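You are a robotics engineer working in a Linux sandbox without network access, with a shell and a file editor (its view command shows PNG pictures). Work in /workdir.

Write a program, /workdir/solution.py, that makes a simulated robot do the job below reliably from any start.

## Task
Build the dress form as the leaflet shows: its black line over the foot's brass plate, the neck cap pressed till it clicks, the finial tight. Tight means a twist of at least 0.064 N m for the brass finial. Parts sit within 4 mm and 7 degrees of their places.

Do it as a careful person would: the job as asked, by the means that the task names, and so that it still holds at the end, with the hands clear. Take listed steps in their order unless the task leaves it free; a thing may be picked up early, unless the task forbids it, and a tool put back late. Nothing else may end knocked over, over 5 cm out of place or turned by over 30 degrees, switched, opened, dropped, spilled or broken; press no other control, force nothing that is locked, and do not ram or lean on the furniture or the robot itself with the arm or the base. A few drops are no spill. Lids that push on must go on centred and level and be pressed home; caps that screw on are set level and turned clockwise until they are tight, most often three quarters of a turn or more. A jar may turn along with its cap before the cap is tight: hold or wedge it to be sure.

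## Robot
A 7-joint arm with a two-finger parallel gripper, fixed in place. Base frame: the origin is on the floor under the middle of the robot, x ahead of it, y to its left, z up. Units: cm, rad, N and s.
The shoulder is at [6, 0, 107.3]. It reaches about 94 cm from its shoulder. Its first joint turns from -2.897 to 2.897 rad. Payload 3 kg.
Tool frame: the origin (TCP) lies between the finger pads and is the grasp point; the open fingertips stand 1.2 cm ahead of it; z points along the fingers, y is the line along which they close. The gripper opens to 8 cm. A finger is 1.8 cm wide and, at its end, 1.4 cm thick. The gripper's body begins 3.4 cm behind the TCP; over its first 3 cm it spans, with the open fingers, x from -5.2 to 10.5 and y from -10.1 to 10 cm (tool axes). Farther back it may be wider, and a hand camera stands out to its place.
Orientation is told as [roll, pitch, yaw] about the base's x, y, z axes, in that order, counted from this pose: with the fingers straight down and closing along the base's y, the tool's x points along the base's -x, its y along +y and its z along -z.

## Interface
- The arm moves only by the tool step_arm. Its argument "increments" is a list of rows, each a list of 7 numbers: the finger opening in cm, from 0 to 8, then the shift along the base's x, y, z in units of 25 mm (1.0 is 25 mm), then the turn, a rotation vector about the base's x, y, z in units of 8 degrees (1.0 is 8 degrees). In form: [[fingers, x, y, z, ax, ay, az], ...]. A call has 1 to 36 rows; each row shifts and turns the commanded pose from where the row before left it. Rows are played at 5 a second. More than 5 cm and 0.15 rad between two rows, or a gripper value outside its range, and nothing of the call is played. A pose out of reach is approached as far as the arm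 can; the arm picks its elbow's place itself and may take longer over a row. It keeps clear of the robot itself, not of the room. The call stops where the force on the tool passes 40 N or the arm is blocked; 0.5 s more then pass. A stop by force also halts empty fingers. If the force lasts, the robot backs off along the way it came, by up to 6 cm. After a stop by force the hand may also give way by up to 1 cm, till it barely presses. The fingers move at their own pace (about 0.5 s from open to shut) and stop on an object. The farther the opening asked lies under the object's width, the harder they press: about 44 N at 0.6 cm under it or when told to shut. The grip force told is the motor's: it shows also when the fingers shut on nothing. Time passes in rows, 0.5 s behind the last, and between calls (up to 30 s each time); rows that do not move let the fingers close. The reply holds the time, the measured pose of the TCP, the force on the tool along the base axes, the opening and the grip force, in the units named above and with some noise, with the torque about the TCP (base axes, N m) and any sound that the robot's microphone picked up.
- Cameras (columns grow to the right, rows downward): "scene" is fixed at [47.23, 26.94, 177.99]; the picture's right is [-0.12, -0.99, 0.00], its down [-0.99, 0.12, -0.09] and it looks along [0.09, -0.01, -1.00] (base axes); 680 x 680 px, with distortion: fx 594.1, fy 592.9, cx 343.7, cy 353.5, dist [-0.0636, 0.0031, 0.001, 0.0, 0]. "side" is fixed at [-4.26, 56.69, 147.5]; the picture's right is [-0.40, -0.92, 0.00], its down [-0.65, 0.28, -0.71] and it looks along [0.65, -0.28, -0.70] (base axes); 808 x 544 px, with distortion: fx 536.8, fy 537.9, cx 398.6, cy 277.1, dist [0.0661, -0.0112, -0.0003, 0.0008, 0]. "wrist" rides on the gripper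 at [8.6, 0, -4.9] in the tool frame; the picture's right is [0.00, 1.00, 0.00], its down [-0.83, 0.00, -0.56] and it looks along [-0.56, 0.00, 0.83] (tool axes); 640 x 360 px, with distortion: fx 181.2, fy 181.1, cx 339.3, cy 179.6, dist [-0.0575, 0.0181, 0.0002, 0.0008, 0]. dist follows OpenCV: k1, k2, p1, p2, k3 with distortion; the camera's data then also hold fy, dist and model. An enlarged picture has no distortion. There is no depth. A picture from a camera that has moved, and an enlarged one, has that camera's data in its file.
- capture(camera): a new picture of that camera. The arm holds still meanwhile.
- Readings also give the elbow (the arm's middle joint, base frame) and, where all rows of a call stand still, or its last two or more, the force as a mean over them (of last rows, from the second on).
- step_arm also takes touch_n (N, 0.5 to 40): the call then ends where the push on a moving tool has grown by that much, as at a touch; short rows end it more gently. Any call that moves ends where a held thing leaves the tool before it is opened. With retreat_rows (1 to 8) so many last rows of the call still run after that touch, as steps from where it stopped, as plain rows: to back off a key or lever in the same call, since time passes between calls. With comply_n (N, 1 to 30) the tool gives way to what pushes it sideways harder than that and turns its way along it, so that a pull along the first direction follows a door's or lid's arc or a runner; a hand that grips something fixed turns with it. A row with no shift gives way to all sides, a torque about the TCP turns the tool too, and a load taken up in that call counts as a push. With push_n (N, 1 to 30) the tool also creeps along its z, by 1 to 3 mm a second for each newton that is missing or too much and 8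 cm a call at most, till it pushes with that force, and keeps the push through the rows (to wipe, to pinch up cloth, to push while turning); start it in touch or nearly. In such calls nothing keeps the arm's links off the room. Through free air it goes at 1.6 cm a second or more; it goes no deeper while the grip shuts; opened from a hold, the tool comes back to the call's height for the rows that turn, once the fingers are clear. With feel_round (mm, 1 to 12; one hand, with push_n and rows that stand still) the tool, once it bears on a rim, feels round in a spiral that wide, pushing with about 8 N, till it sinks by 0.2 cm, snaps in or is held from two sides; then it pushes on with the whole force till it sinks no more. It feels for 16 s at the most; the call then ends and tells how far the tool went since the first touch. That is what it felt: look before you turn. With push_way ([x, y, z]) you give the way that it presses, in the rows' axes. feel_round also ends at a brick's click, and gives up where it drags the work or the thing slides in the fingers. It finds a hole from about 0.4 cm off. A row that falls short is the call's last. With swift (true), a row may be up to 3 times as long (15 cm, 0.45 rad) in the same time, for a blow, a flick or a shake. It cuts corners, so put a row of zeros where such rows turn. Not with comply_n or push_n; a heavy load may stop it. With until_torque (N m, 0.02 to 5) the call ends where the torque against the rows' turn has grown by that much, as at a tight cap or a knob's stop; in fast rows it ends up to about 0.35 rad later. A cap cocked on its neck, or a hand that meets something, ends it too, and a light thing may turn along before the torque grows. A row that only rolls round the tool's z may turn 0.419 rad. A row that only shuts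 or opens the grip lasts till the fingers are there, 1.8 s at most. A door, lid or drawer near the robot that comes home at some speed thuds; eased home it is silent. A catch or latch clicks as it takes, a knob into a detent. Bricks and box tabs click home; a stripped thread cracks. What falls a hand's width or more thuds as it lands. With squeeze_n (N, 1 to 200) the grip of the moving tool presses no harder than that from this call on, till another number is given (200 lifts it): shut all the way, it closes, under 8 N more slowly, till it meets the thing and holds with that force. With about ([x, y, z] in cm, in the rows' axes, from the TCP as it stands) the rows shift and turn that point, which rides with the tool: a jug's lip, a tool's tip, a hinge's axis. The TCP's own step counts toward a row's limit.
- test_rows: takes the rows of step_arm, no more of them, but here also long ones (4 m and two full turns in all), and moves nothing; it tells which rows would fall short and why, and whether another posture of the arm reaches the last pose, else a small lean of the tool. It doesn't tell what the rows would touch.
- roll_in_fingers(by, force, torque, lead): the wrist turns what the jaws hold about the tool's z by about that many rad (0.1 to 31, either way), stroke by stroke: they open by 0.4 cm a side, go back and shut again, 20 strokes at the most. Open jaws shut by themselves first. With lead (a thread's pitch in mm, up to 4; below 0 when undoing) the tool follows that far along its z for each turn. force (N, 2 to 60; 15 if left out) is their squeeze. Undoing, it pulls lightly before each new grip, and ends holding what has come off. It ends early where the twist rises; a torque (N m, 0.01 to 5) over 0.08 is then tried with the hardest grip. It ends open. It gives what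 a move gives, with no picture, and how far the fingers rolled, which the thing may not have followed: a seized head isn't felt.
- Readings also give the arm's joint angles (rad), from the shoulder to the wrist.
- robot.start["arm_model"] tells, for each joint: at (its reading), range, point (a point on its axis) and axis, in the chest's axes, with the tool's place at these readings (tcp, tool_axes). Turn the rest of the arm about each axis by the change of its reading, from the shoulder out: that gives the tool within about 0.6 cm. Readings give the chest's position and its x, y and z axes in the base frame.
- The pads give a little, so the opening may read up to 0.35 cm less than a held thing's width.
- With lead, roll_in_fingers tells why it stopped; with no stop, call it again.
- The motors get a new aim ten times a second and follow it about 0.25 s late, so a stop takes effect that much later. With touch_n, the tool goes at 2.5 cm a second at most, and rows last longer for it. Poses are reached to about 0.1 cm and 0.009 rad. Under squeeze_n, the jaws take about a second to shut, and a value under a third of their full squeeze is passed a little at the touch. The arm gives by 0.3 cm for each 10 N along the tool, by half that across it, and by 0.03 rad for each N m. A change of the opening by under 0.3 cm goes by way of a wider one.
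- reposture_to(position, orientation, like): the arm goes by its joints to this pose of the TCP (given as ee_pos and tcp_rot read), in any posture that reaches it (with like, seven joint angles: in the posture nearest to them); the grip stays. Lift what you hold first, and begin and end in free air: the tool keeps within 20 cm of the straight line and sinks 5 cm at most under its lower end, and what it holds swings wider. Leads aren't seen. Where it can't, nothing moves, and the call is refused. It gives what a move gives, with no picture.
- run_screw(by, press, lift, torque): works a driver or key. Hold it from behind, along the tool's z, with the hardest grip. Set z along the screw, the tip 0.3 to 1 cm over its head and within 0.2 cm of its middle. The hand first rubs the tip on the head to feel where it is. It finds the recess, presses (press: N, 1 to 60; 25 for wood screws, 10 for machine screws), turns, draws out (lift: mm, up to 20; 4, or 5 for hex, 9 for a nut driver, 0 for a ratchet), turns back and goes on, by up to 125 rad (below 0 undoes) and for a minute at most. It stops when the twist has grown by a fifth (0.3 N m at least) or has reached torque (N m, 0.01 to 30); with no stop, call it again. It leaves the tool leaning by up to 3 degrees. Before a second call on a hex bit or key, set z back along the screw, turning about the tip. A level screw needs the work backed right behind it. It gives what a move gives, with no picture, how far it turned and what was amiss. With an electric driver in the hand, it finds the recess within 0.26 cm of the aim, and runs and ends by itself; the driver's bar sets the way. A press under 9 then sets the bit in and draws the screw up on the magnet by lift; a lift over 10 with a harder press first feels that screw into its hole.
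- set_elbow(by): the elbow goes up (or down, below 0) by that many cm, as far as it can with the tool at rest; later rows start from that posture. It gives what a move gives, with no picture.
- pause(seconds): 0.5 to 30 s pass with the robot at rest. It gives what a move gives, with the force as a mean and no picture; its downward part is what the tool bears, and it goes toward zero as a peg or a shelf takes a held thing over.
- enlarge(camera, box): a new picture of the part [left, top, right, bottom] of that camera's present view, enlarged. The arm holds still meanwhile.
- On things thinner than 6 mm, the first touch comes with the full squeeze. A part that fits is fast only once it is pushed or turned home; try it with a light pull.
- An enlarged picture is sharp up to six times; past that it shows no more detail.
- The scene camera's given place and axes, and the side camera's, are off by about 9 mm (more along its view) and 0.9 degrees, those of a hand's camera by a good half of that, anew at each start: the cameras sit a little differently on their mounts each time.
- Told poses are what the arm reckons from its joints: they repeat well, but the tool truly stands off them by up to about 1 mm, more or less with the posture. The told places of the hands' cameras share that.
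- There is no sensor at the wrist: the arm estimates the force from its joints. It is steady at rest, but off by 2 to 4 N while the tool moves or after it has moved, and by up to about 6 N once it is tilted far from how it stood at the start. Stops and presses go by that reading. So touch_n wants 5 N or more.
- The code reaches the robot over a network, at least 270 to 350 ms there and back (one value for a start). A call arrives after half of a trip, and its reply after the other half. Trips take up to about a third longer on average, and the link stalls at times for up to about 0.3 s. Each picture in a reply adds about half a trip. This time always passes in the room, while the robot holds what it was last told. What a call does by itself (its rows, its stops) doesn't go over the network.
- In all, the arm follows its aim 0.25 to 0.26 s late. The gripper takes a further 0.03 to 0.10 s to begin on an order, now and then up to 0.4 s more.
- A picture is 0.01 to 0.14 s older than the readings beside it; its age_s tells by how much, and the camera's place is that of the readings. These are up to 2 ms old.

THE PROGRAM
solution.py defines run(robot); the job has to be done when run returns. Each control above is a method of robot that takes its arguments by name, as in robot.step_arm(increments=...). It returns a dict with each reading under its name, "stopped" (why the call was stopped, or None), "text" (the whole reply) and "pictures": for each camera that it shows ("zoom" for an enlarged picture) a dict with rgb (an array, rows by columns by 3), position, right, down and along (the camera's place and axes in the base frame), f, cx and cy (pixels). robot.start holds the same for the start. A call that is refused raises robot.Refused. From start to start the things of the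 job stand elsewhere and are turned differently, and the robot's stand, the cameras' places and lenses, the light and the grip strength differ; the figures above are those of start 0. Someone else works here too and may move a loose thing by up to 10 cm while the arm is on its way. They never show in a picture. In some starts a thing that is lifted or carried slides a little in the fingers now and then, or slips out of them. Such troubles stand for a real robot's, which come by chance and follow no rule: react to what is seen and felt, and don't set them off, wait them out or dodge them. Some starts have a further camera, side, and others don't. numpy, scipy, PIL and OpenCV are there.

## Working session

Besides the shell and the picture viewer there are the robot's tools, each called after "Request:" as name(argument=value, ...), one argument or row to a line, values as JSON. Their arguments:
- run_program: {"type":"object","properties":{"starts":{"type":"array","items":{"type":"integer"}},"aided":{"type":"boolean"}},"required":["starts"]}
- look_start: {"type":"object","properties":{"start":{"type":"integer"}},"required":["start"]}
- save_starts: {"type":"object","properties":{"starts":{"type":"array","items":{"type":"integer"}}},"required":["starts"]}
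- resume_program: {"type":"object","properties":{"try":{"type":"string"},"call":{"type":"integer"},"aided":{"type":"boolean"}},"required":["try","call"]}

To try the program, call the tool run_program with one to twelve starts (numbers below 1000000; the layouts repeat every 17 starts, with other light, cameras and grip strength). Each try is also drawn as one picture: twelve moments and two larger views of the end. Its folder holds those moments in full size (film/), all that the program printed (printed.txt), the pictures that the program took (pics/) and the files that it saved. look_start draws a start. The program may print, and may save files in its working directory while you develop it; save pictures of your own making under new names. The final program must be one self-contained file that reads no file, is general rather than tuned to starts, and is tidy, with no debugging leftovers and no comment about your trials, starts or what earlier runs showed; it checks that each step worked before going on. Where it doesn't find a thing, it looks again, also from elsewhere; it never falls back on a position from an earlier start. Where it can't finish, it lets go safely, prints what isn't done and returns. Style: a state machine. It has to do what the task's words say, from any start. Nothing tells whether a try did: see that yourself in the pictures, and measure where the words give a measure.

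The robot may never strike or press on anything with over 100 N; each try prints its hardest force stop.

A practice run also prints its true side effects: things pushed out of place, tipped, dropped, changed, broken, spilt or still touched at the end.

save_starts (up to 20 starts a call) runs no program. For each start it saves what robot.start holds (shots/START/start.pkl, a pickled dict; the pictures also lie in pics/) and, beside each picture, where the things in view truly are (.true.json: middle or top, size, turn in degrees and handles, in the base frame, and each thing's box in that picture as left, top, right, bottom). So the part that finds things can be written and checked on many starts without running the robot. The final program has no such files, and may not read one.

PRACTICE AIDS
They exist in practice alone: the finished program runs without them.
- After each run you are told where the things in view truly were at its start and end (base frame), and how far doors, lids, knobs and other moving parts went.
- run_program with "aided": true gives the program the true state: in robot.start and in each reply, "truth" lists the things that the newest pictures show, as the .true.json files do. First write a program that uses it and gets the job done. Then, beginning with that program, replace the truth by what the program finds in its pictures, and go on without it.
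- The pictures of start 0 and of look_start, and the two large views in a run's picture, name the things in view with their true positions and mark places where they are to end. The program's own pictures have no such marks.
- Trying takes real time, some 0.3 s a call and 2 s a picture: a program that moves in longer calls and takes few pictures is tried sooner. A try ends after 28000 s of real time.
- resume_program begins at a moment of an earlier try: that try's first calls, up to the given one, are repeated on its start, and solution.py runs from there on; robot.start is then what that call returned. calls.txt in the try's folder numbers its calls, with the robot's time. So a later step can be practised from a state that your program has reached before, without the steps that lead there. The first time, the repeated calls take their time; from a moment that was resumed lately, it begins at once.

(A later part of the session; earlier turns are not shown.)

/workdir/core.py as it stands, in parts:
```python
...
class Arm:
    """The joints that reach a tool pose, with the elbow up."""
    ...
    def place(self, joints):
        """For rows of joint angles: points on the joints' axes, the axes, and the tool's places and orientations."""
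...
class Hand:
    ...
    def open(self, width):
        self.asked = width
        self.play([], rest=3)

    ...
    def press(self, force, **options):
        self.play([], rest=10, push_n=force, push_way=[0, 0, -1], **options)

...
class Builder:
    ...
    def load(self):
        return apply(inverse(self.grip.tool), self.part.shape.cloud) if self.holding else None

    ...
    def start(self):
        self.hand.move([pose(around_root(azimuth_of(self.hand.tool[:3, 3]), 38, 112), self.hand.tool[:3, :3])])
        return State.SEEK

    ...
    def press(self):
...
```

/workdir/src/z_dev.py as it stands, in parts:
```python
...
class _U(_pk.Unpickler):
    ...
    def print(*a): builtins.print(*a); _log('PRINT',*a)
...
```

View /workdir/runs/017_start119/film.png

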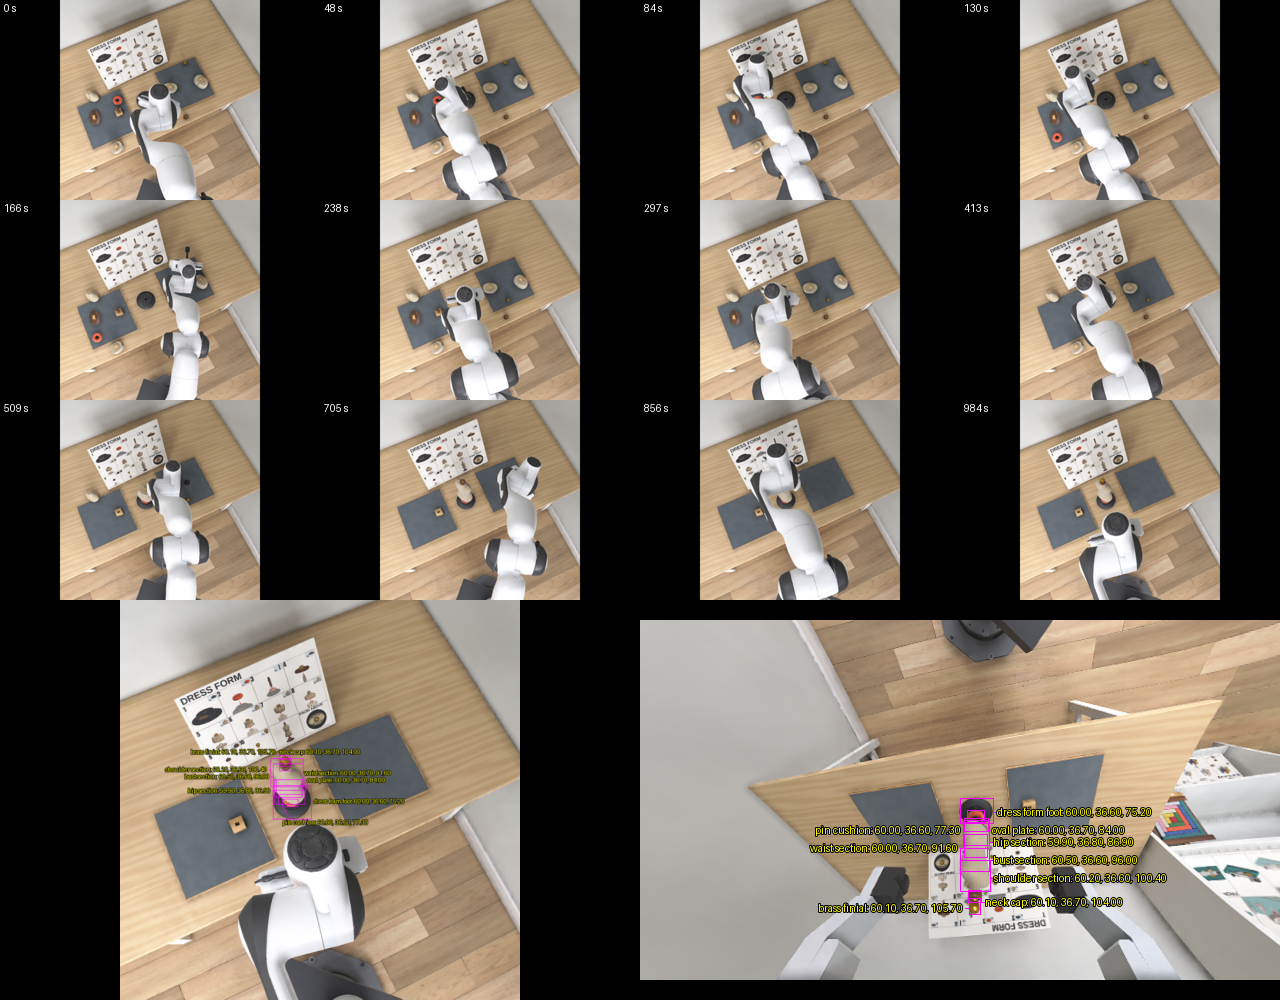

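```bash
cd /workdir && grep -v -E "recognise|rightway|calib |creep from|touch_n|located" runs/017_start120/log.txt | cut -c1-200 | sed -n 1,60p; grep -E "roll_in|TRUE|turned_in|push_n" runs/017_start120/log.txt | cut -c1-200
```

```text
== #1 t=0 real 0 START foot  j3 0.00 dq 2.35 
== #2 t=3 real 2 SEEK foot  j3 0.01 dq 0.02 
== #15 t=15 real 45 CALIBRATE foot  j3 0.01 dq 0.01 
== #41 t=91 real 131 CHOOSE foot  j3 0.03 dq 0.04 
== #41 t=91 real 131 INSPECT hip section staging j3 0.03 dq 0.04 
== #48 t=113 real 155 PLAN hip section staging j3 -0.02 dq 0.02 
== #48 t=113 real 155 GRASP hip section staging j3 -0.02 dq 0.02 grip pitch -24 cost 1.7
   fit grasp hip section [0.81] moved [-0.01  0.01  0.01] 0.1 err [ 0.07 -0.06 -0.06] yaw 0.3 tilt 0.1/0
     #53 step_arm {'squeeze_n': 40} [87.64, 25.88, 81.13] F [0.4, 1.0, 0.9] open 1.56 
== #54 t=125 real 170 CARRY hip section staging j3 0.04 dq 0.06 
   in_hand 0.77 shift [ 0.03  0.03 -0.07] turn [-0.04 -0.47  0.44] err [ 0.1  -0.02 -0.  ] yaw -0.1 tilt 0.2/0
== #58 t=131 real 182 PUT_ASIDE hip section staging j3 0.00 dq 0.01 
   in_hand 0.78 shift [-0.01 -0.    0.  ] turn [-0.03 -0.02 -0.19] err [ 0.02 -0.04  0.01] yaw 0.0 tilt 0.2/0
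== #63 t=140 real 196 CHOOSE hip section staging j3 0.04 dq 0.06 
== #63 t=140 real 196 INSPECT pin cushion  j3 0.04 dq 0.06 
== #68 t=149 real 210 PLAN pin cushion  j3 -0.02 dq 0.00 
== #68 t=149 real 211 GRASP pin cushion  j3 -0.02 dq 0.00 grip pitch 0 cost 0.0
   fit grasp pin cushion [0.88] moved [-0.   -0.02 -0.01] -0.0 err [ 0.03 -0.03 -0.05] yaw 0.0 tilt 0.1/0
     #76 step_arm {'squeeze_n': 12} [48.65, 36.47, 75.32] F [-0.6, 0.3, 2.5] open 5.59 
== #77 t=170 real 233 CARRY pin cushion  j3 0.13 dq 0.17 
   in_hand 0.81 shift [ 0.01  0.02 -0.01] turn [-0.    0.51  0.  ] err [-0.03  0.05 -0.1 ] yaw 0.0 tilt 0.4/0
     #79 step_arm {} [53.96, 41.79, 84.3] F [-0.5, -0.7, -2.7] open 3.5 stopped in row 8: the held thing left the tool; the commanded pose is now the measured one
PRINT pin cushion, carry: the arm was stopped: stopped in row 8: the held thing left the tool; the commanded pose is now the measured one
== #79 t=173 real 238 RECOVER pin cushion  j3 0.08 dq 0.08 
== #80 t=175 real 239 CARRY pin cushion  j3 0.09 dq 0.09 
PRINT pin cushion, carry: it has left the fingers
== #80 t=175 real 239 RECOVER pin cushion  j3 0.09 dq 0.09 
== #82 t=179 real 243 CHOOSE pin cushion  j3 0.10 dq 0.10 
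== #82 t=179 real 243 SEEK pin cushion  j3 0.10 dq 0.10 
== #95 t=192 real 277 INSPECT pin cushion  j3 -0.10 dq 0.13 
== #104 t=218 real 303 PLAN pin cushion  j3 0.00 dq 0.03 
== #104 t=218 real 306 GRASP pin cushion  j3 0.00 dq 0.03 grip pitch -0 cost 0.0
   fit grasp pin cushion [0.01] moved [-0. -0.  0.] 0.0 err [ 2.55 -7.54  0.01] yaw 0.0 tilt 0.3/0
PRINT pin cushion, grasp: it is no longer where it was measured
== #107 t=227 real 315 RECOVER pin cushion  j3 -0.10 dq 0.11 
== #109 t=231 real 319 CHOOSE pin cushion  j3 -0.12 dq 0.12 
== #109 t=231 real 319 INSPECT pin cushion  j3 -0.12 dq 0.12 
PRINT pin cushion, inspect: it is not where it was thought to be
== #115 t=240 real 331 RECOVER pin cushion  j3 0.01 dq 0.02 
== #117 t=244 real 336 CHOOSE pin cushion  j3 0.04 dq 0.05 
== #117 t=244 real 336 SEEK pin cushion  j3 0.04 dq 0.05 
== #131 t=257 real 371 INSPECT pin cushion  j3 -0.03 dq 0.04 
== #140 t=285 real 397 PLAN pin cushion  j3 -0.00 dq 0.00 
== #140 t=285 real 398 GRASP pin cushion  j3 -0.00 dq 0.00 grip pitch 0 cost 0.0
   fit grasp pin cushion [0.87] moved [ 0.03  0.02 -0.02] 0.0 err [ 0.04  0.03 -0.05] yaw 0.0 tilt 0.2/0
     #148 step_arm {'squeeze_n': 12} [46.15, 43.95, 75.31] F [-0.7, -0.9, -0.3] open 5.74 
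== #149 t=305 real 419 CARRY pin cushion  j3 0.12 dq 0.15 
   in_hand 0.82 shift [-0.    0.02 -0.02] turn [ 0.02  0.73 -0.  ] err [ 0.02  0.01 -0.09] yaw 0.0 tilt 0.6/0
== #153 t=314 real 435 SEAT pin cushion  j3 0.01 dq 0.01 
   in_hand 0.77 shift [-0.01  0.01  0.01] turn [ 0.09 -0.13 -0.01] err [ 0.01  0.03 -0.13] yaw 0.0 tilt 0.3/0
   fit seat foot [0.84] moved [ 0.02 -0.03 -0.  ] -0.3 err [ 0.03 -0.01 -0.04] yaw -0.3 tilt 0.1/0
== #163 t=327 real 457 INSPECT pin cushion  j3 0.01 dq 0.01 
== #168 t=335 real 470 CHOOSE pin cushion  j3 -0.01 dq 0.01 
== #168 t=335 real 470 INSPECT post  j3 -0.01 dq 0.01 
== #173 t=345 real 482 PLAN post  j3 -0.01 dq 0.01 
== #173 t=345 real 482 GRASP post  j3 -0.01 dq 0.01 grip pitch -0 cost 0.0
   fit grasp post [0.81] moved [-0.01  0.03  0.01] 0.3 err [ 0.06 -0.   -0.05] yaw -1.1 tilt 0.2/0
     #179 step_arm {'squeeze_n': 40} [43.62, 59.21, 84.03] F [-0.4, 0.2, 0.8] open 0.84 
== #180 t=361 real 503 CARRY post  j3 0.06 dq 0.06 
   in_hand 0.76 shift [0.03 0.04 0.06] turn [-0.14  0.08 -0.04] err [ 0.01  0.04 -0.12] yaw -0.2 tilt 0.3/0
     #256 step_arm {'push_n': 10, 'feel_round': 4} [60.33, 48.09, 89.58] F [-1.1, -1.0, 6.3] open 1.56 the tool went since the first touch: [0.07, 0.02, 0.0]
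     #285 step_arm {'push_n': 10, 'feel_round': 4} [60.51, 48.31, 94.25] F [-1.3, -1.6, 0.0] open 1.56 the tool went since the first touch: [0.13, 0.1, -1.88] | stopped in row 10: it sank and bears ag
     #387 step_arm {'push_n': 24} [60.43, 48.25, 104.06] F [1.9, -0.4, 23.2] open 2.74 heard: snap
     #433 roll_in_fingers {'by': 8, 'force': 15, 'torque': 0.1, 'lead': 1.0} [60.17, 48.18, 106.57] F [0.7, -0.3, -0.5] open 3.5 hardest press of base, trunk or arm so far: 37 N | fingers rolled: 7.99
     #435 roll_in_fingers {'by': 8, 'force': 15, 'torque': 0.1, 'lead': 1.0} [60.33, 48.09, 106.47] F [1.2, 0.1, -0.3] open 3.5 hardest press of base, trunk or arm so far: 37 N | fingers rolled: 7.994
     #437 roll_in_fingers {'by': 8, 'force': 15, 'torque': 0.1, 'lead': 1.0} [60.25, 48.03, 106.37] F [1.2, -0.2, 0.1] open 3.53 hardest press of base, trunk or arm so far: 37 N | fingers rolled: 7.99
     #439 roll_in_fingers {'by': 8, 'force': 15, 'torque': 0.1, 'lead': 1.0} [60.09, 48.16, 106.32] F [1.1, -1.0, -0.1] open 3.53 hardest press of base, trunk or arm so far: 37 N | fingers rolled: 7.9
     #441 roll_in_fingers {'by': 8, 'force': 15, 'torque': 0.1, 'lead': 1.0} [60.21, 48.3, 106.25] F [1.6, -1.1, 0.7] open 3.53 hardest press of base, trunk or arm so far: 37 N | fingers rolled: 5.952
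   fit turned_in_form shoulder section [0.73 0.64] moved [-0.27 -0.09 -0.02] -5.2 err [ 0.05  0.01 -0.1 ] yaw 0.3 tilt 0.1/0
   fit turned_in_form bust section [0.46 0.6 ] moved [-0.18 -0.13 -0.01] -3.3 err [ 0.11 -0.07 -0.09] yaw 0.2 tilt 0.1/0
   fit turned_in_form waist section [0.51 0.42] moved [-0.14 -0.05 -0.01] 0.2 err [ 0.1   0.07 -0.07] yaw 2.1 tilt 0.4/0
   fit turned_in_form hip section [0.73 0.7 ] moved [-0.13 -0.09 -0.01] 0.0 err [-0.02  0.05 -0.11] yaw 0.1 tilt 0.1/0
   fit turned_in_form oval plate [0.76 0.88] moved [-0.06 -0.01 -0.01] 2.0 err [0.04 0.02 0.  ] yaw -0.6 tilt 0.4/0
   fit turned_in_form shoulder section [0.61 0.68] moved [ 0.07 -0.06 -0.01] -2.2 err [ 0.    0.02 -0.11] yaw 0.0 tilt 0.0/0
   fit turned_in_form bust section [0.39 0.55] moved [ 0.09 -0.01  0.  ] 0.3 err [ 0.06  0.02 -0.09] yaw -0.5 tilt 0.1/0
   fit turned_in_form waist section [0.29 0.53] moved [ 0.   -0.03 -0.  ] 0.1 err [ 0.    0.05 -0.07] yaw 1.2 tilt 0.4/0
   fit turned_in_form hip section [0.64 0.68] moved [ 0.06  0.   -0.  ] -0.3 err [-0.05 -0.02 -0.11] yaw -0.2 tilt 0.1/0
   fit turned_in_form oval plate [0.85 0.79] moved [ 0.02  0.02 -0.  ] -1.0 err [ 0.06 -0.06  0.  ] yaw 0.5 tilt 0.4/0
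TRUE yaws [('foot', 0), ('post', 2), ('oval', 2), ('hip ', 2), ('wais', 0), ('bust', 1), ('shou', 0)]
```

```bash
cd /workdir && python - <<'EOF'
import pickle,re
v,st,qs=pickle.load(open('runs/017_start120/dev.pkl','rb'))
last=None
for i,(c,p,r,q,e,t) in enumerate(qs):
    m=re.search(r'hardest press.*',t)
    s=m and m.group(0)
    if s!=last:
        for c2,p2,r2,q2,e2,t2 in qs[max(i-3,0):i+2]: print(c2,p2,r2,q2,e2)
        print(t); last=s
EOF
grep -n "==" runs/017_start120/log.txt | cut -c1-110 | sed -n 28,100p
```

```text
401 [75.28, 37.57, 85.04] [-0.127, -0.129, 0.925] [0.689, 0.965, -0.265, 1.232, 0.202, 0.803, -0.492] [30.89, 17.8, 118.7]
402 [75.24, 37.59, 85.03] [-0.126, -0.129, 0.925] [0.506, 0.944, 0.002, 1.236, -0.089, 0.794, -0.353] [32.6, 14.81, 119.2]
403 [75.7, 37.34, 84.36] [0.002, -0.185, 0.26] [0.565, 0.963, -0.098, 1.229, 0.049, 0.773, 0.225] [32.3, 15.69, 118.62]
404 [75.62, 37.24, 81.06] [-0.002, -0.192, 0.264] [0.565, 1.018, -0.096, 1.222, 0.045, 0.721, 0.227] [32.81, 16.01, 116.89]
406 [75.93, 37.43, 79.61] [-0.003, -0.19, 0.264] [0.562, 1.059, -0.094, 1.182, 0.045, 0.719, 0.229] [33.07, 16.2, 115.6]
clock: 784.6
ee_pos: [75.62, 37.24, 81.06]
tcp_rot: [-0.002, -0.192, 0.264]
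contact_force: [-0.5, -0.2, -1.0]
wrist_torque: [0.17, -0.09, 0.23]
opening: 4.41
gripper_force: 0.0
joint angles: [0.565, 1.018, -0.096, 1.222, 0.045, 0.721, 0.227]
elbow: [32.81, 16.01, 116.89]
joints allow a turn about the tool's z of: [2.094, -4.189]
the forearm leant on something, up to 38 N
chest position: [0.02, 0.02, 107.3]
chest axes: [[1.0, 0.0, -0.0001], [0.0, 1.0, -0.0001], [0.0001, 0.0001, 1.0]]
hardest press of base, trunk or arm so far: 37 N
75:== #117 t=244 real 336 SEEK pin cushion  j3 0.04 dq 0.05 
77:== #131 t=257 real 371 INSPECT pin cushion  j3 -0.03 dq 0.04 
80:== #140 t=285 real 397 PLAN pin cushion  j3 -0.00 dq 0.00 
81:== #140 t=285 real 398 GRASP pin cushion  j3 -0.00 dq 0.00 grip pitch 0 cost 0.0
86:== #149 t=305 real 419 CARRY pin cushion  j3 0.12 dq 0.15 
88:== #153 t=314 real 435 SEAT pin cushion  j3 0.01 dq 0.01 
93:== #163 t=327 real 457 INSPECT pin cushion  j3 0.01 dq 0.01 
96:== #168 t=335 real 470 CHOOSE pin cushion  j3 -0.01 dq 0.01 
97:== #168 t=335 real 470 INSPECT post  j3 -0.01 dq 0.01 
100:== #173 t=345 real 482 PLAN post  j3 -0.01 dq 0.01 
101:== #173 t=345 real 482 GRASP post  j3 -0.01 dq 0.01 grip pitch -0 cost 0.0
106:== #180 t=361 real 503 CARRY post  j3 0.06 dq 0.06 
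108:== #183 t=366 real 513 SEAT post  j3 -0.15 dq 0.15 
113:== #193 t=381 real 540 INSPECT post  j3 -0.16 dq 0.16 
116:== #197 t=388 real 550 CHOOSE post  j3 0.18 dq 0.18 
117:== #197 t=388 real 550 INSPECT oval plate  j3 0.18 dq 0.18 
120:== #204 t=402 real 567 PLAN oval plate  j3 0.01 dq 0.02 
121:== #204 t=402 real 567 GRASP oval plate  j3 0.01 dq 0.02 grip pitch -0 cost 0.2
126:== #213 t=420 real 594 CARRY oval plate  j3 0.07 dq 0.08 
128:== #216 t=426 real 612 SEAT oval plate  j3 -0.24 dq 0.24 
133:== #226 t=440 real 644 INSPECT oval plate  j3 -0.26 dq 0.26 
136:== #231 t=449 real 657 CHOOSE oval plate  j3 -0.01 dq 0.00 
137:== #231 t=449 real 657 INSPECT hip section  j3 -0.01 dq 0.00 
142:== #236 t=459 real 670 PLAN hip section  j3 0.03 dq 0.02 
143:== #236 t=459 real 670 GRASP hip section  j3 0.03 dq 0.02 grip pitch -0 cost 0.0
148:== #244 t=477 real 693 CARRY hip section  j3 0.18 dq 0.18 
150:== #247 t=484 real 708 SEAT hip section  j3 -0.14 dq 0.14 
156:== #258 t=516 real 798 INSPECT hip section  j3 -0.14 dq 0.14 
161:== #263 t=525 real 812 CHOOSE hip section  j3 -0.24 dq 0.23 
162:== #263 t=525 real 812 INSPECT waist section  j3 -0.24 dq 0.23 
167:== #267 t=534 real 824 PLAN waist section  j3 0.11 dq 0.12 
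168:== #267 t=534 real 824 GRASP waist section  j3 0.11 dq 0.12 grip pitch -0 cost 0.0
173:== #273 t=546 real 841 CARRY waist section  j3 0.23 dq 0.23 
175:== #276 t=551 real 853 SEAT waist section  j3 0.02 dq 0.02 
181:== #287 t=568 real 891 INSPECT waist section  j3 0.03 dq 0.03 
186:== #292 t=577 real 905 CHOOSE waist section  j3 -0.02 dq 0.01 
187:== #292 t=577 real 905 INSPECT bust section  j3 -0.02 dq 0.01 
192:== #296 t=586 real 917 PLAN bust section  j3 -0.20 dq 0.19 
193:== #296 t=586 real 917 GRASP bust section  j3 -0.20 dq 0.19 grip pitch -12 cost 1.0
198:== #302 t=598 real 932 CARRY bust section  j3 -0.13 dq 0.13 
200:== #306 t=606 real 948 SEAT bust section  j3 0.20 dq 0.20 
205:== #316 t=620 real 975 INSPECT bust section  j3 0.21 dq 0.21 
210:== #320 t=628 real 987 CHOOSE bust section  j3 -0.19 dq 0.19 
211:== #320 t=628 real 987 INSPECT shoulder section  j3 -0.19 dq 0.19 
216:== #325 t=639 real 1002 PLAN shoulder section  j3 0.02 dq 0.02 
217:== #325 t=639 real 1002 GRASP shoulder section  j3 0.02 dq 0.02 grip pitch -12 cost 1.0
222:== #331 t=652 real 1017 CARRY shoulder section  j3 0.21 dq 0.22 
224:== #334 t=658 real 1028 SEAT shoulder section  j3 0.09 dq 0.09 
229:== #344 t=672 real 1054 INSPECT shoulder section  j3 0.06 dq 0.05 
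234:== #349 t=682 real 1067 CHOOSE shoulder section  j3 -0.01 dq 0.01 
235:== #349 t=682 real 1067 INSPECT neck cap  j3 -0.01 dq 0.01 
238:== #355 t=694 real 1082 PLAN neck cap  j3 0.03 dq 0.05 
239:== #355 t=694 real 1082 GRASP neck cap  j3 0.03 dq 0.05 grip pitch -0 cost 0.0
244:== #362 t=707 real 1098 CARRY neck cap  j3 0.03 dq 0.04 
246:== #365 t=713 real 1113 SEAT neck cap  j3 0.06 dq 0.06 
251:== #375 t=727 real 1141 INSPECT neck cap  j3 0.07 dq 0.07 
254:== #379 t=733 real 1151 PRESS neck cap  j3 0.24 dq 0.24 
257:== #390 t=753 real 1186 INSPECT neck cap  j3 0.03 dq 0.03 
260:== #394 t=759 real 1196 CHOOSE neck cap  j3 -0.08 dq 0.08 
261:== #394 t=759 real 1196 INSPECT finial  j3 -0.08 dq 0.08 
264:== #400 t=774 real 1216 PLAN finial  j3 0.02 dq 0.03 
265:== #400 t=774 real 1217 GRASP finial  j3 0.02 dq 0.03 grip pitch -12 cost 1.0
270:== #409 t=794 real 1264 CARRY finial  j3 -0.09 dq 0.11 
272:== #412 t=800 real 1279 SEAT finial  j3 0.06 dq 0.06 
277:== #422 t=813 real 1305 INSPECT finial  j3 0.07 dq 0.07 
280:== #426 t=818 real 1314 SCREW finial  j3 -0.10 dq 0.09 
286:== #443 t=999 real 1772 INSPECT finial  j3 0.33 dq 0.33 
289:== #448 t=1006 real 1782 CHOOSE finial  j3 -0.15 dq 0.15 
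290:== #448 t=1006 real 1782 VERIFY finial  j3 -0.15 dq 0.15 
296:== #452 t=1013 real 1792 STRAIGHTEN finial  j3 -0.14 dq 0.15 
298:== #466 t=1037 real 1858 VERIFY finial  j3 -0.14 dq 0.14 
304:== #470 t=1044 real 1869 FINISH finial  j3 -0.03 dq 0.03 
```

```bash
cd /workdir && ls runs/017_start120/ runs/017_start120/film; sed -n 260,272p runs/017_start120/log.txt | cut -c1-220; python - <<'EOF'
import pickle,re
v,st,qs=pickle.load(open('runs/017_start120/dev.pkl','rb'))
for c,p,r,q,e,t in qs:
    if 394<=c<=413: print(c,p,r,q,e,[l for l in t.split('\n') if 'leant' in l or 'stopped' in l])
for c,p,r,q,e,t in qs:
    if 'leant' in t: print(c)
print(open('runs/017_start120/calls.txt').read().split('\n')[400:410])
EOF
```

```text
runs/017_start120/:
calls.txt
dev.pkl
film
film.png
log.txt
overview_131.jpg
overview_15.jpg
overview_95.jpg
pics
printed.txt
solution.py

runs/017_start120/film:
00_0s.png
01_46s.png
02_86s.png
03_118s.png
04_168s.png
05_243s.png
06_335s.png
07_464s.png
08_639s.png
09_750s.png
10_925s.png
11_1048s.png
== #394 t=759 real 1196 CHOOSE neck cap  j3 -0.08 dq 0.08 
== #394 t=759 real 1196 INSPECT finial  j3 -0.08 dq 0.08 
   recognise finial 0.87 [0.87] moved [-0.36 -0.15  0.42] err [ 0.03  0.03 -0.07] yaw 0.0 tilt 0.5/0 cpu 0.1
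   recognise finial 0.90 [0.94 0.86] moved [ 0.01  0.01 -0.04] err [ 0.06  0.05 -0.11] yaw 0.0 tilt 1.2/0 cpu 0.2
== #400 t=774 real 1216 PLAN finial  j3 0.02 dq 0.03 
== #400 t=774 real 1217 GRASP finial  j3 0.02 dq 0.03 grip pitch -12 cost 1.0
   fit grasp finial [0.86] moved [0.01 0.01 0.02] 0.0 err [ 0.06  0.06 -0.08] yaw 0.0 tilt 0.9/0
     #407 step_arm {'touch_n': 6} [76.49, 37.55, 76.62] F [-0.9, -0.6, 1.9] open 4.41 hardest press of base, trunk or arm so far: 37 N
   creep from [-0.52 -0.13  2.94] to [ 0.04 -0.01 -0.05] turn [ 0.2  -0.29 -0.33]
     #408 step_arm {'squeeze_n': 40} [76.47, 37.55, 76.58] F [-1.3, -0.3, 1.8] open 2.17 hardest press of base, trunk or arm so far: 37 N
== #409 t=794 real 1264 CARRY finial  j3 -0.09 dq 0.11 
   in_hand 0.85 shift [ 0.01  0.02 -0.01] turn [ 0.11  0.53 -0.15] err [ 0.12  0.06 -0.2 ] yaw 0.0 tilt 1.2/0
== #412 t=800 real 1279 SEAT finial  j3 0.06 dq 0.06 
395 [74.09, 36.97, 86.31] [0.002, -0.264, 0.265] [0.593, 0.84, -0.112, 1.431, 0.028, 0.62, 0.243] [30.6, 15.41, 122.3] []
397 [74.21, 37.71, 94.0] [-0.22, 0.066, 1.821] [0.424, 0.773, 0.143, 1.314, -0.284, 0.88, -1.15] [31.0, 12.51, 124.2] []
398 [74.25, 38.16, 86.95] [-0.002, 0.208, 2.885] [0.34, 0.929, 0.284, 1.239, -0.478, 0.894, -2.103] [33.51, 12.19, 119.9] []
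399 [74.29, 38.11, 86.96] [-0.007, 0.206, 2.883] [0.518, 0.902, 0.021, 1.253, -0.209, 0.846, -2.225] [31.91, 15.0, 120.41] []
401 [75.28, 37.57, 85.04] [-0.127, -0.129, 0.925] [0.689, 0.965, -0.265, 1.232, 0.202, 0.803, -0.492] [30.89, 17.8, 118.7] []
402 [75.24, 37.59, 85.03] [-0.126, -0.129, 0.925] [0.506, 0.944, 0.002, 1.236, -0.089, 0.794, -0.353] [32.6, 14.81, 119.2] ['the forearm leant on something, up to 10 N']
403 [75.7, 37.34, 84.36] [0.002, -0.185, 0.26] [0.565, 0.963, -0.098, 1.229, 0.049, 0.773, 0.225] [32.3, 15.69, 118.62] []
404 [75.62, 37.24, 81.06] [-0.002, -0.192, 0.264] [0.565, 1.018, -0.096, 1.222, 0.045, 0.721, 0.227] [32.81, 16.01, 116.89] ['the forearm leant on something, up to 38 N']
406 [75.93, 37.43, 79.61] [-0.003, -0.19, 0.264] [0.562, 1.059, -0.094, 1.182, 0.045, 0.719, 0.229] [33.07, 16.2, 115.6] []
407 [76.49, 37.55, 76.62] [0.002, -0.199, 0.255] [0.555, 1.145, -0.091, 1.107, 0.049, 0.7, 0.237] [33.69, 16.3, 112.9] []
408 [76.47, 37.55, 76.58] [0.002, -0.199, 0.255] [0.555, 1.145, -0.091, 1.107, 0.049, 0.7, 0.237] [33.69, 16.3, 112.9] []
409 [76.48, 37.54, 79.06] [0.002, -0.199, 0.255] [0.557, 1.091, -0.093, 1.14, 0.045, 0.719, 0.236] [33.38, 16.21, 114.6] []
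411 [65.34, 50.39, 111.13] [0.007, -0.208, 0.724] [0.674, 0.653, 0.044, 1.073, -0.017, 1.208, -0.014] [25.89, 16.41, 127.39] []
412 [63.96, 51.59, 113.08] [-0.002, -0.216, 0.775] [0.691, 0.639, 0.056, 1.049, -0.028, 1.237, -0.037] [25.29, 16.6, 127.7] []
402
404
['401 779.7 s step_arm', '402 781.2 s reposture_to', '403 783.2 s step_arm', '404 784.6 s step_arm', '405 785.0 s enlarge', '406 786.4 s step_arm', '407 789.6 s step_arm', '408 791.9 s step_arm', '409 793.7 s step_arm', '410 794.0 s enlarge']
```

View /workdir/runs/017_start120/film.png

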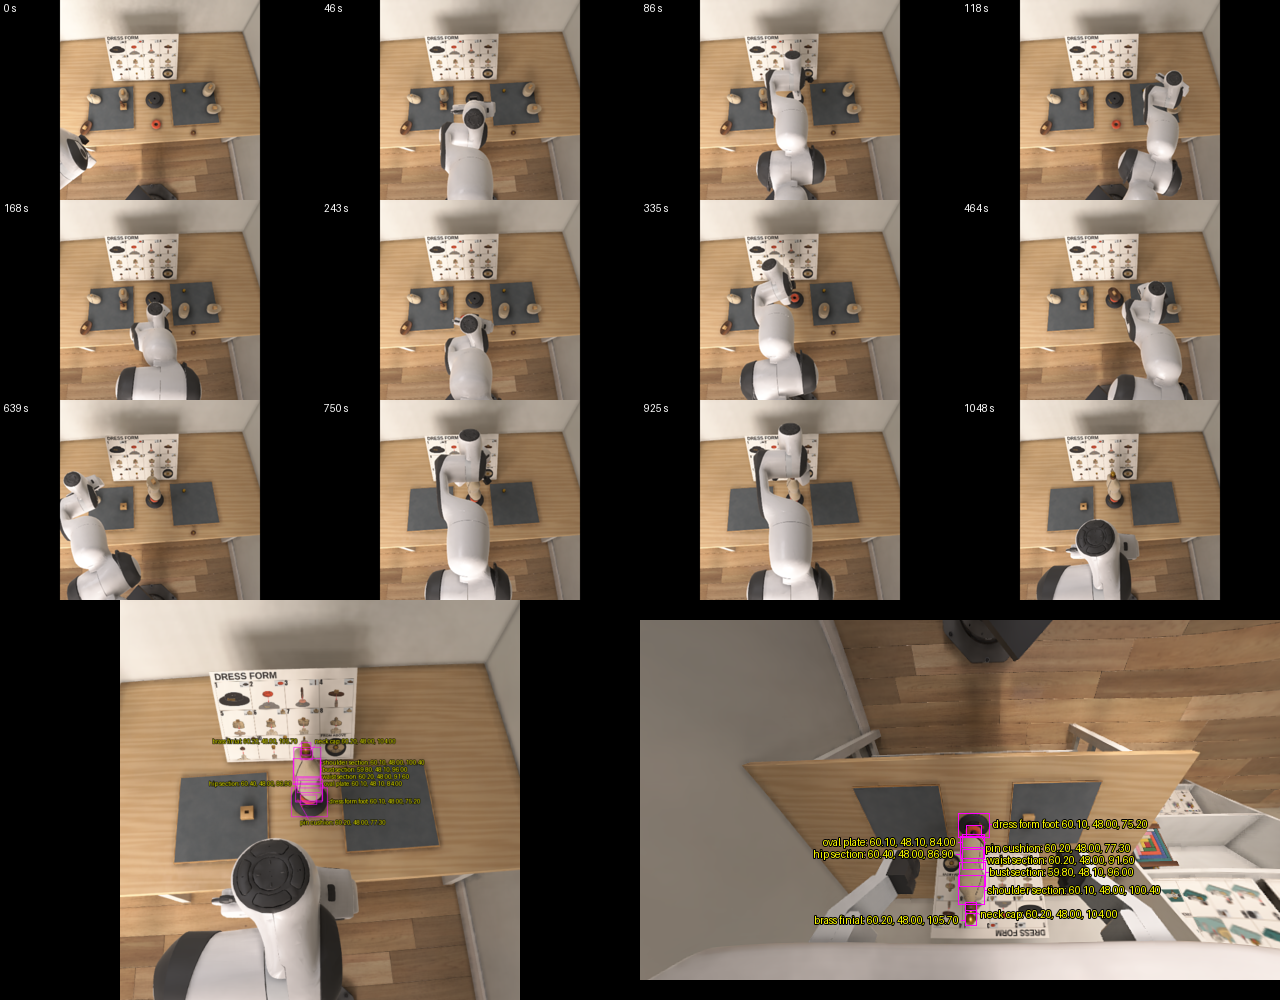

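```bash
cd /workdir && cat t12.py && cat data.py | head -40 && python - <<'EOF'
from core import *
import pickle
st=pickle.load(open('shots/1/start.pkl','rb'))
arm=Arm(st)
np.set_printoptions(precision=2,suppress=True,linewidth=200)
q=np.array([[0.565, 1.018, -0.096, 1.222, 0.045, 0.721, 0.227]])
p,a,pl,r=arm.place(q)
print(p[0]); print(a[0]); print(pl)
print(arm.low,arm.high)
EOF
```

```text
from data import *
import time
st=pickle.load(open('shots/7/start.pkl','rb')); arm=Arm(st)
W=pickle.load(open('worlds.pkl','rb'))
def world(k):
    w=W[k]; pl={t:w[n] for n,t in TH.items()}; pl[LEAFLET]=w['leaflet']; pl[HOLDER]=w['post']; pl.update(zip(BOARDS,w['boards'])); return pl
if __name__=='__main__':
  for k in sorted(W):
    pl=world(k); line=[]; t0=time.time(); F=pl[FOOT]
    for p in PARTS:
        room=Room(arm,{t:f for t,f in pl.items() if t is not p})
        goals=[F@upright([0,0,p.seat],y) for y in np.arange(0,2*np.pi-.01,2*np.pi/(p.turns or 24))]
        c,g=best_grip(room,p,pl[p],goals)
        nv=len(room.viewpoints(apply(pl[p],p.shape.middle),11,8))
        line.append('%s:'%p.name[:4]+('NONE' if g is None else '%.1f/%d'%(c,np.round(np.arcsin(g.tool[2,0])/DEG)))+'(%d)'%nv)
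        pl[p]=goals[0]
    print(k,' '.join(line),round(time.time()-t0),flush=True)
import pickle,glob,json,os,numpy as np
from core import *
TH=dict(foot=FOOT,cushion=CUSHION,post=POST,plate=PLATE,hip=HIP,waist=WAIST,bust=BUST,shoulder=SHOULDER,cap=CAP,finial=FINIAL)
NAMES={'dress form foot':'foot','pin cushion':'cushion','turned post':'post','oval plate':'plate','hip section':'hip','waist section':'waist','bust section':'bust','shoulder section':'shoulder','neck cap':'cap','brass finial':'finial','dress form leaflet':'leaflet'}
RUNS={int(p.split('start')[1]):p for p in glob.glob('/workdir/runs/01[01]_start*')}
def shots(s): return pickle.load(open(RUNS[s]+'/shots.pkl','rb'))
def layouts():
    L={k:{'boards':{}} for k in range(17)}
    for f in glob.glob('/workdir/shots/*/pics/*.true.json'):
        k=int(f.split('/')[3])%17; T=json.load(open(f)); T=T if isinstance(T,list) else T['things']
        for t in T:
            if t['name'] in NAMES: L[k][NAMES[t['name']]]=t
            elif 'board' in t['name']: L[k]['boards'][tuple(t['centre'])]=t
    return L
def overview(s):
    S=shots(s); c=S[4]['pic']; P=np.array(c['position']);a=np.array(c['along']); hit=P+a*(74-P[2])/a[2]
    return Overview([x['pic'] for x in S[5:]],hit,64,told_camera(c))
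def true_frame(n,t):
    T=upright([*t['centre'][:2],t['centre'][2]-t['size'][2]/2],t['yaw']*DEG)
    return T@upright([0,{'bust':0.42,'hip':-0.2}.get(n,0),0])
[[  6.01   0.   107.32]
 [  6.01   0.   107.32]
 [ 28.73  14.4  123.92]
 [ 32.79  16.04 116.93]
 [ 64.2   32.17  99.71]
 [ 64.2   32.17  99.71]
 [ 73.77  36.77  90.81]]
[[ 0.    0.    1.  ]
 [-0.54  0.84  0.  ]
 [ 0.72  0.46  0.53]
 [-0.49  0.87 -0.08]
 [ 0.71  0.34 -0.62]
 [-0.47  0.88 -0.05]
 [ 0.18  0.05 -0.98]]
[[75.61 37.23 80.99]]
[-2.86 -1.73 -2.86  0.1  -2.86 -0.58 -3.65] [2.86 1.73 2.86 3.04 2.86 3.12 2.08]
```

```bash
cd /workdir && sed -n '140,160p;165,186p' runs/017_start120/log.txt | cut -c1-250; grep -A7 "#153\|#183\|#216 \|#306 \|#334 " runs/017_start120/log.txt | grep -E "creep|in_hand|fit seat"| cut -c1-200; grep calib runs/017_start120/log.txt
```

```text
   recognise hip section 0.80 [0.8  0.81] moved [ 0.01  0.01 -0.  ] err [ 0.08 -0.09 -0.04] yaw 0.5 tilt 0.2/0 cpu 0.4
   rightway 1.62 err [ 0.08 -0.09 -0.04] yaw 0.5 tilt 0.2/0
== #236 t=459 real 670 PLAN hip section  j3 0.03 dq 0.02 
== #236 t=459 real 670 GRASP hip section  j3 0.03 dq 0.02 grip pitch -0 cost 0.0
   fit grasp hip section [0.8] moved [ 0.    0.05 -0.02] -0.3 err [ 0.07 -0.06 -0.06] yaw 0.2 tilt 0.2/0
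     #242 step_arm {'touch_n': 6} [65.95, 29.1, 80.89] F [0.1, -1.0, 0.2] open 3.72 
   creep from [0.01 0.02 3.02] to [ 0.01  0.   -0.01] turn [-0.24  0.05 -0.25]
     #243 step_arm {'squeeze_n': 40} [65.96, 29.09, 80.92] F [-0.2, -0.9, 0.7] open 1.56 
== #244 t=477 real 693 CARRY hip section  j3 0.18 dq 0.18 
   in_hand 0.73 shift [ 0.    0.02 -0.01] turn [-0.05  0.16 -0.22] err [-0.04 -0.07 -0.05] yaw 0.7 tilt 0.4/0
== #247 t=484 real 708 SEAT hip section  j3 -0.14 dq 0.14 
   in_hand 0.73 shift [-0.    0.01  0.02] turn [-0.08 -0.23 -0.08] err [-0.05  0.02 -0.04] yaw 0.9 tilt 0.2/0
   fit seat oval plate [0.85] moved [ 0.01  0.01 -0.  ] 0.3 err [0.1  0.03 0.01] yaw 0.4 tilt 0.4/0
     #255 step_arm {'touch_n': 6} [60.24, 48.06, 90.38] F [-1.1, 0.3, -0.4] open 1.56 stopped in row 9: the force on the tool changed by as much as was asked; the commanded pose now lies on the row's line, as far along as the tool got
   creep from [-0.02  0.01  2.78] to [0.02 0.04 1.24] turn [-0.07  0.15  0.18]
     #256 step_arm {'push_n': 10, 'feel_round': 4} [60.33, 48.09, 89.58] F [-1.1, -1.0, 6.3] open 1.56 the tool went since the first touch: [0.07, 0.02, 0.0]
== #258 t=516 real 798 INSPECT hip section  j3 -0.14 dq 0.14 
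   recognise hip section 0.81 [0.81] moved [-0.02 -0.01 -0.04] err [ 0.04  0.02 -0.14] yaw 0.6 tilt 0.1/0 cpu 0.2
   rightway 1.22 err [ 0.04  0.02 -0.14] yaw 0.6 tilt 0.1/0
   recognise hip section 0.76 [0.77 0.76] moved [-0.03 -0.02  0.04] err [ 0.   0.  -0.1] yaw 0.2 tilt 0.1/0 cpu 0.4
   rightway 2.27 err [ 0.   0.  -0.1] yaw 0.2 tilt 0.1/0
   recognise waist section 0.83 [0.81 0.84] moved [-0.02  0.02  0.03] err [-0.    0.02 -0.05] yaw 0.3 tilt 0.3/0 cpu 0.3
   rightway 1.73 err [-0.    0.02 -0.05] yaw 0.3 tilt 0.3/0
== #267 t=534 real 824 PLAN waist section  j3 0.11 dq 0.12 
== #267 t=534 real 824 GRASP waist section  j3 0.11 dq 0.12 grip pitch -0 cost 0.0
   fit grasp waist section [0.83] moved [-0.02  0.01 -0.02] 0.2 err [-0.02  0.04 -0.07] yaw 0.4 tilt 0.3/0
     #271 step_arm {'touch_n': 6} [49.07, 64.27, 80.76] F [0.3, 0.7, 0.7] open 3.8 
   creep from [-0.03 -0.03  2.99] to [0.01 0.09 0.07] turn [-0.31  0.15  0.09]
     #272 step_arm {'squeeze_n': 40} [49.08, 64.27, 80.78] F [0.5, -0.1, 0.8] open 1.56 
== #273 t=546 real 841 CARRY waist section  j3 0.23 dq 0.23 
   in_hand 0.82 shift [0.12 0.01 0.03] turn [ 0.22 -0.27  0.11] err [ 0.05  0.02 -0.03] yaw 0.3 tilt 0.6/1
== #276 t=551 real 853 SEAT waist section  j3 0.02 dq 0.02 
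   in_hand 0.75 shift [-0.02  0.01  0.01] turn [-0.18 -0.02 -0.52] err [ 0.01 -0.   -0.04] yaw 0.9 tilt 0.1/0
   fit seat hip section [0.76] moved [ 0.02  0.05 -0.  ] -0.1 err [ 0.02  0.06 -0.1 ] yaw 0.1 tilt 0.1/0
     #284 step_arm {'touch_n': 6} [60.35, 48.19, 96.14] F [-0.3, -1.2, 2.6] open 1.56 stopped in row 4: the force on the tool changed by as much as was asked; the commanded pose now lies on the row's line, as far along as the tool got
   creep from [ 0.01 -0.    2.77] to [ 0.04 -0.01  2.45] turn [0.21 0.08 0.05]
     #285 step_arm {'push_n': 10, 'feel_round': 4} [60.51, 48.31, 94.25] F [-1.3, -1.6, 0.0] open 1.56 the tool went since the first touch: [0.13, 0.1, -1.88] | stopped in row 10: it sank and bears again, or is held from two sides; the commanded pose
== #287 t=568 real 891 INSPECT waist section  j3 0.03 dq 0.03 
   recognise waist section 0.73 [0.73] moved [ 0.05 -0.07 -0.09] err [ 0.14  0.   -0.14] yaw -0.8 tilt 0.5/0 cpu 0.2
   rightway 1.64 err [ 0.14  0.   -0.14] yaw -0.8 tilt 0.5/0
   recognise waist section 0.71 [0.72 0.69] moved [-0.09 -0.01  0.08] err [ 0.05 -0.02 -0.06] yaw 0.1 tilt 0.4/0 cpu 0.4
   rightway 2.56 err [ 0.05 -0.02 -0.06] yaw 0.1 tilt 0.4/0
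== #292 t=577 real 905 CHOOSE waist section  j3 -0.02 dq 0.01 
   in_hand 0.77 shift [-0.01  0.01  0.01] turn [ 0.09 -0.13 -0.01] err [ 0.01  0.03 -0.13] yaw 0.0 tilt 0.3/0
   fit seat foot [0.84] moved [ 0.02 -0.03 -0.  ] -0.3 err [ 0.03 -0.01 -0.04] yaw -0.3 tilt 0.1/0
   creep from [-0.    0.01  1.17] to [0.04 0.04 0.46] turn [ 0.11  0.16 -0.05]
   in_hand 0.77 shift [ 0.01 -0.01 -0.01] turn [ 0.07 -0.06  0.22] err [ 0.08  0.04 -0.13] yaw -0.7 tilt 0.2/0
   fit seat foot [0.77] moved [ 0.02  0.   -0.  ] -0.1 err [ 0.06 -0.01 -0.05] yaw -0.4 tilt 0.1/0
   creep from [-0.04  0.    4.31] to [-0.02  0.    0.47] turn [-0.11  0.11 -0.3 ]
   in_hand 0.90 shift [-0.01  0.    0.01] turn [ 0.11 -0.53  0.14] err [ 0.06  0.08 -0.14] yaw -0.4 tilt 0.4/0
   fit seat post [0.71] moved [0.02 0.03 0.  ] -0.3 err [ 0.09  0.05 -0.06] yaw -1.5 tilt 0.6/0
   creep from [-0.    0.01  2.48] to [0.06 0.06 0.49] turn [ 0.03 -0.07 -0.17]
   in_hand 0.76 shift [ 0.04 -0.    0.25] turn [ 0.02 -0.28 -0.6 ] err [ 0.03  0.02 -0.04] yaw 0.9 tilt 0.2/0
   fit seat waist section [0.69] moved [-0.01  0.05 -0.  ] -0.1 err [ 0.04  0.03 -0.06] yaw -0.1 tilt 0.4/0
   creep from [0.02 0.01 2.75] to [0.01 0.04 0.5 ] turn [-0.09 -0.12  0.09]
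   in_hand 0.81 shift [-0.01  0.01  0.  ] turn [ 0.02 -0.05  0.04] err [ 0.02  0.04 -0.09] yaw 0.6 tilt 0.2/0
   fit seat bust section [0.76] moved [ 0.    0.02 -0.  ] 0.1 err [ 0.05  0.07 -0.08] yaw 0.5 tilt 0.1/0
   creep from [-0.07  0.01  2.79] to [0.05 0.02 0.48] turn [ 0.14 -0.06 -0.05]
   calib [ 0.03  0.38 -0.27] [-0.01  0.06  0.32] [0.87 0.81] err [-0.19  0.45 -0.02] yaw -0.0 tilt 0.0/0
   calib [-0.41  0.39 -0.47] [0.13 0.06 0.45] [0.87 0.81 0.78] err [-0.03  0.03 -0.02] yaw -0.4 tilt 0.1/0
   calib [-0.42  0.37 -0.47] [0.11 0.06 0.42] [0.86 0.82 0.8  0.73] err [-0.01  0.02 -0.04] yaw -0.3 tilt 0.1/0
   calib [-0.41  0.34 -0.46] [0.07 0.05 0.24] [0.86 0.79 0.78 0.74 0.76] err [ 0.01  0.02 -0.04] yaw -0.1 tilt 0.1/0
   calib [-0.4   0.35 -0.48] [0.08 0.05 0.23] [0.86 0.78 0.78 0.74 0.75 0.87] err [ 0.01  0.02 -0.04] yaw 0.0 tilt 0.1/0
   calib [-0.41  0.35 -0.48] [0.07 0.05 0.26] [0.86 0.78 0.79 0.74 0.76 0.86 0.74] err [ 0.01  0.02 -0.04] yaw 0.0 tilt 0.1/0
```

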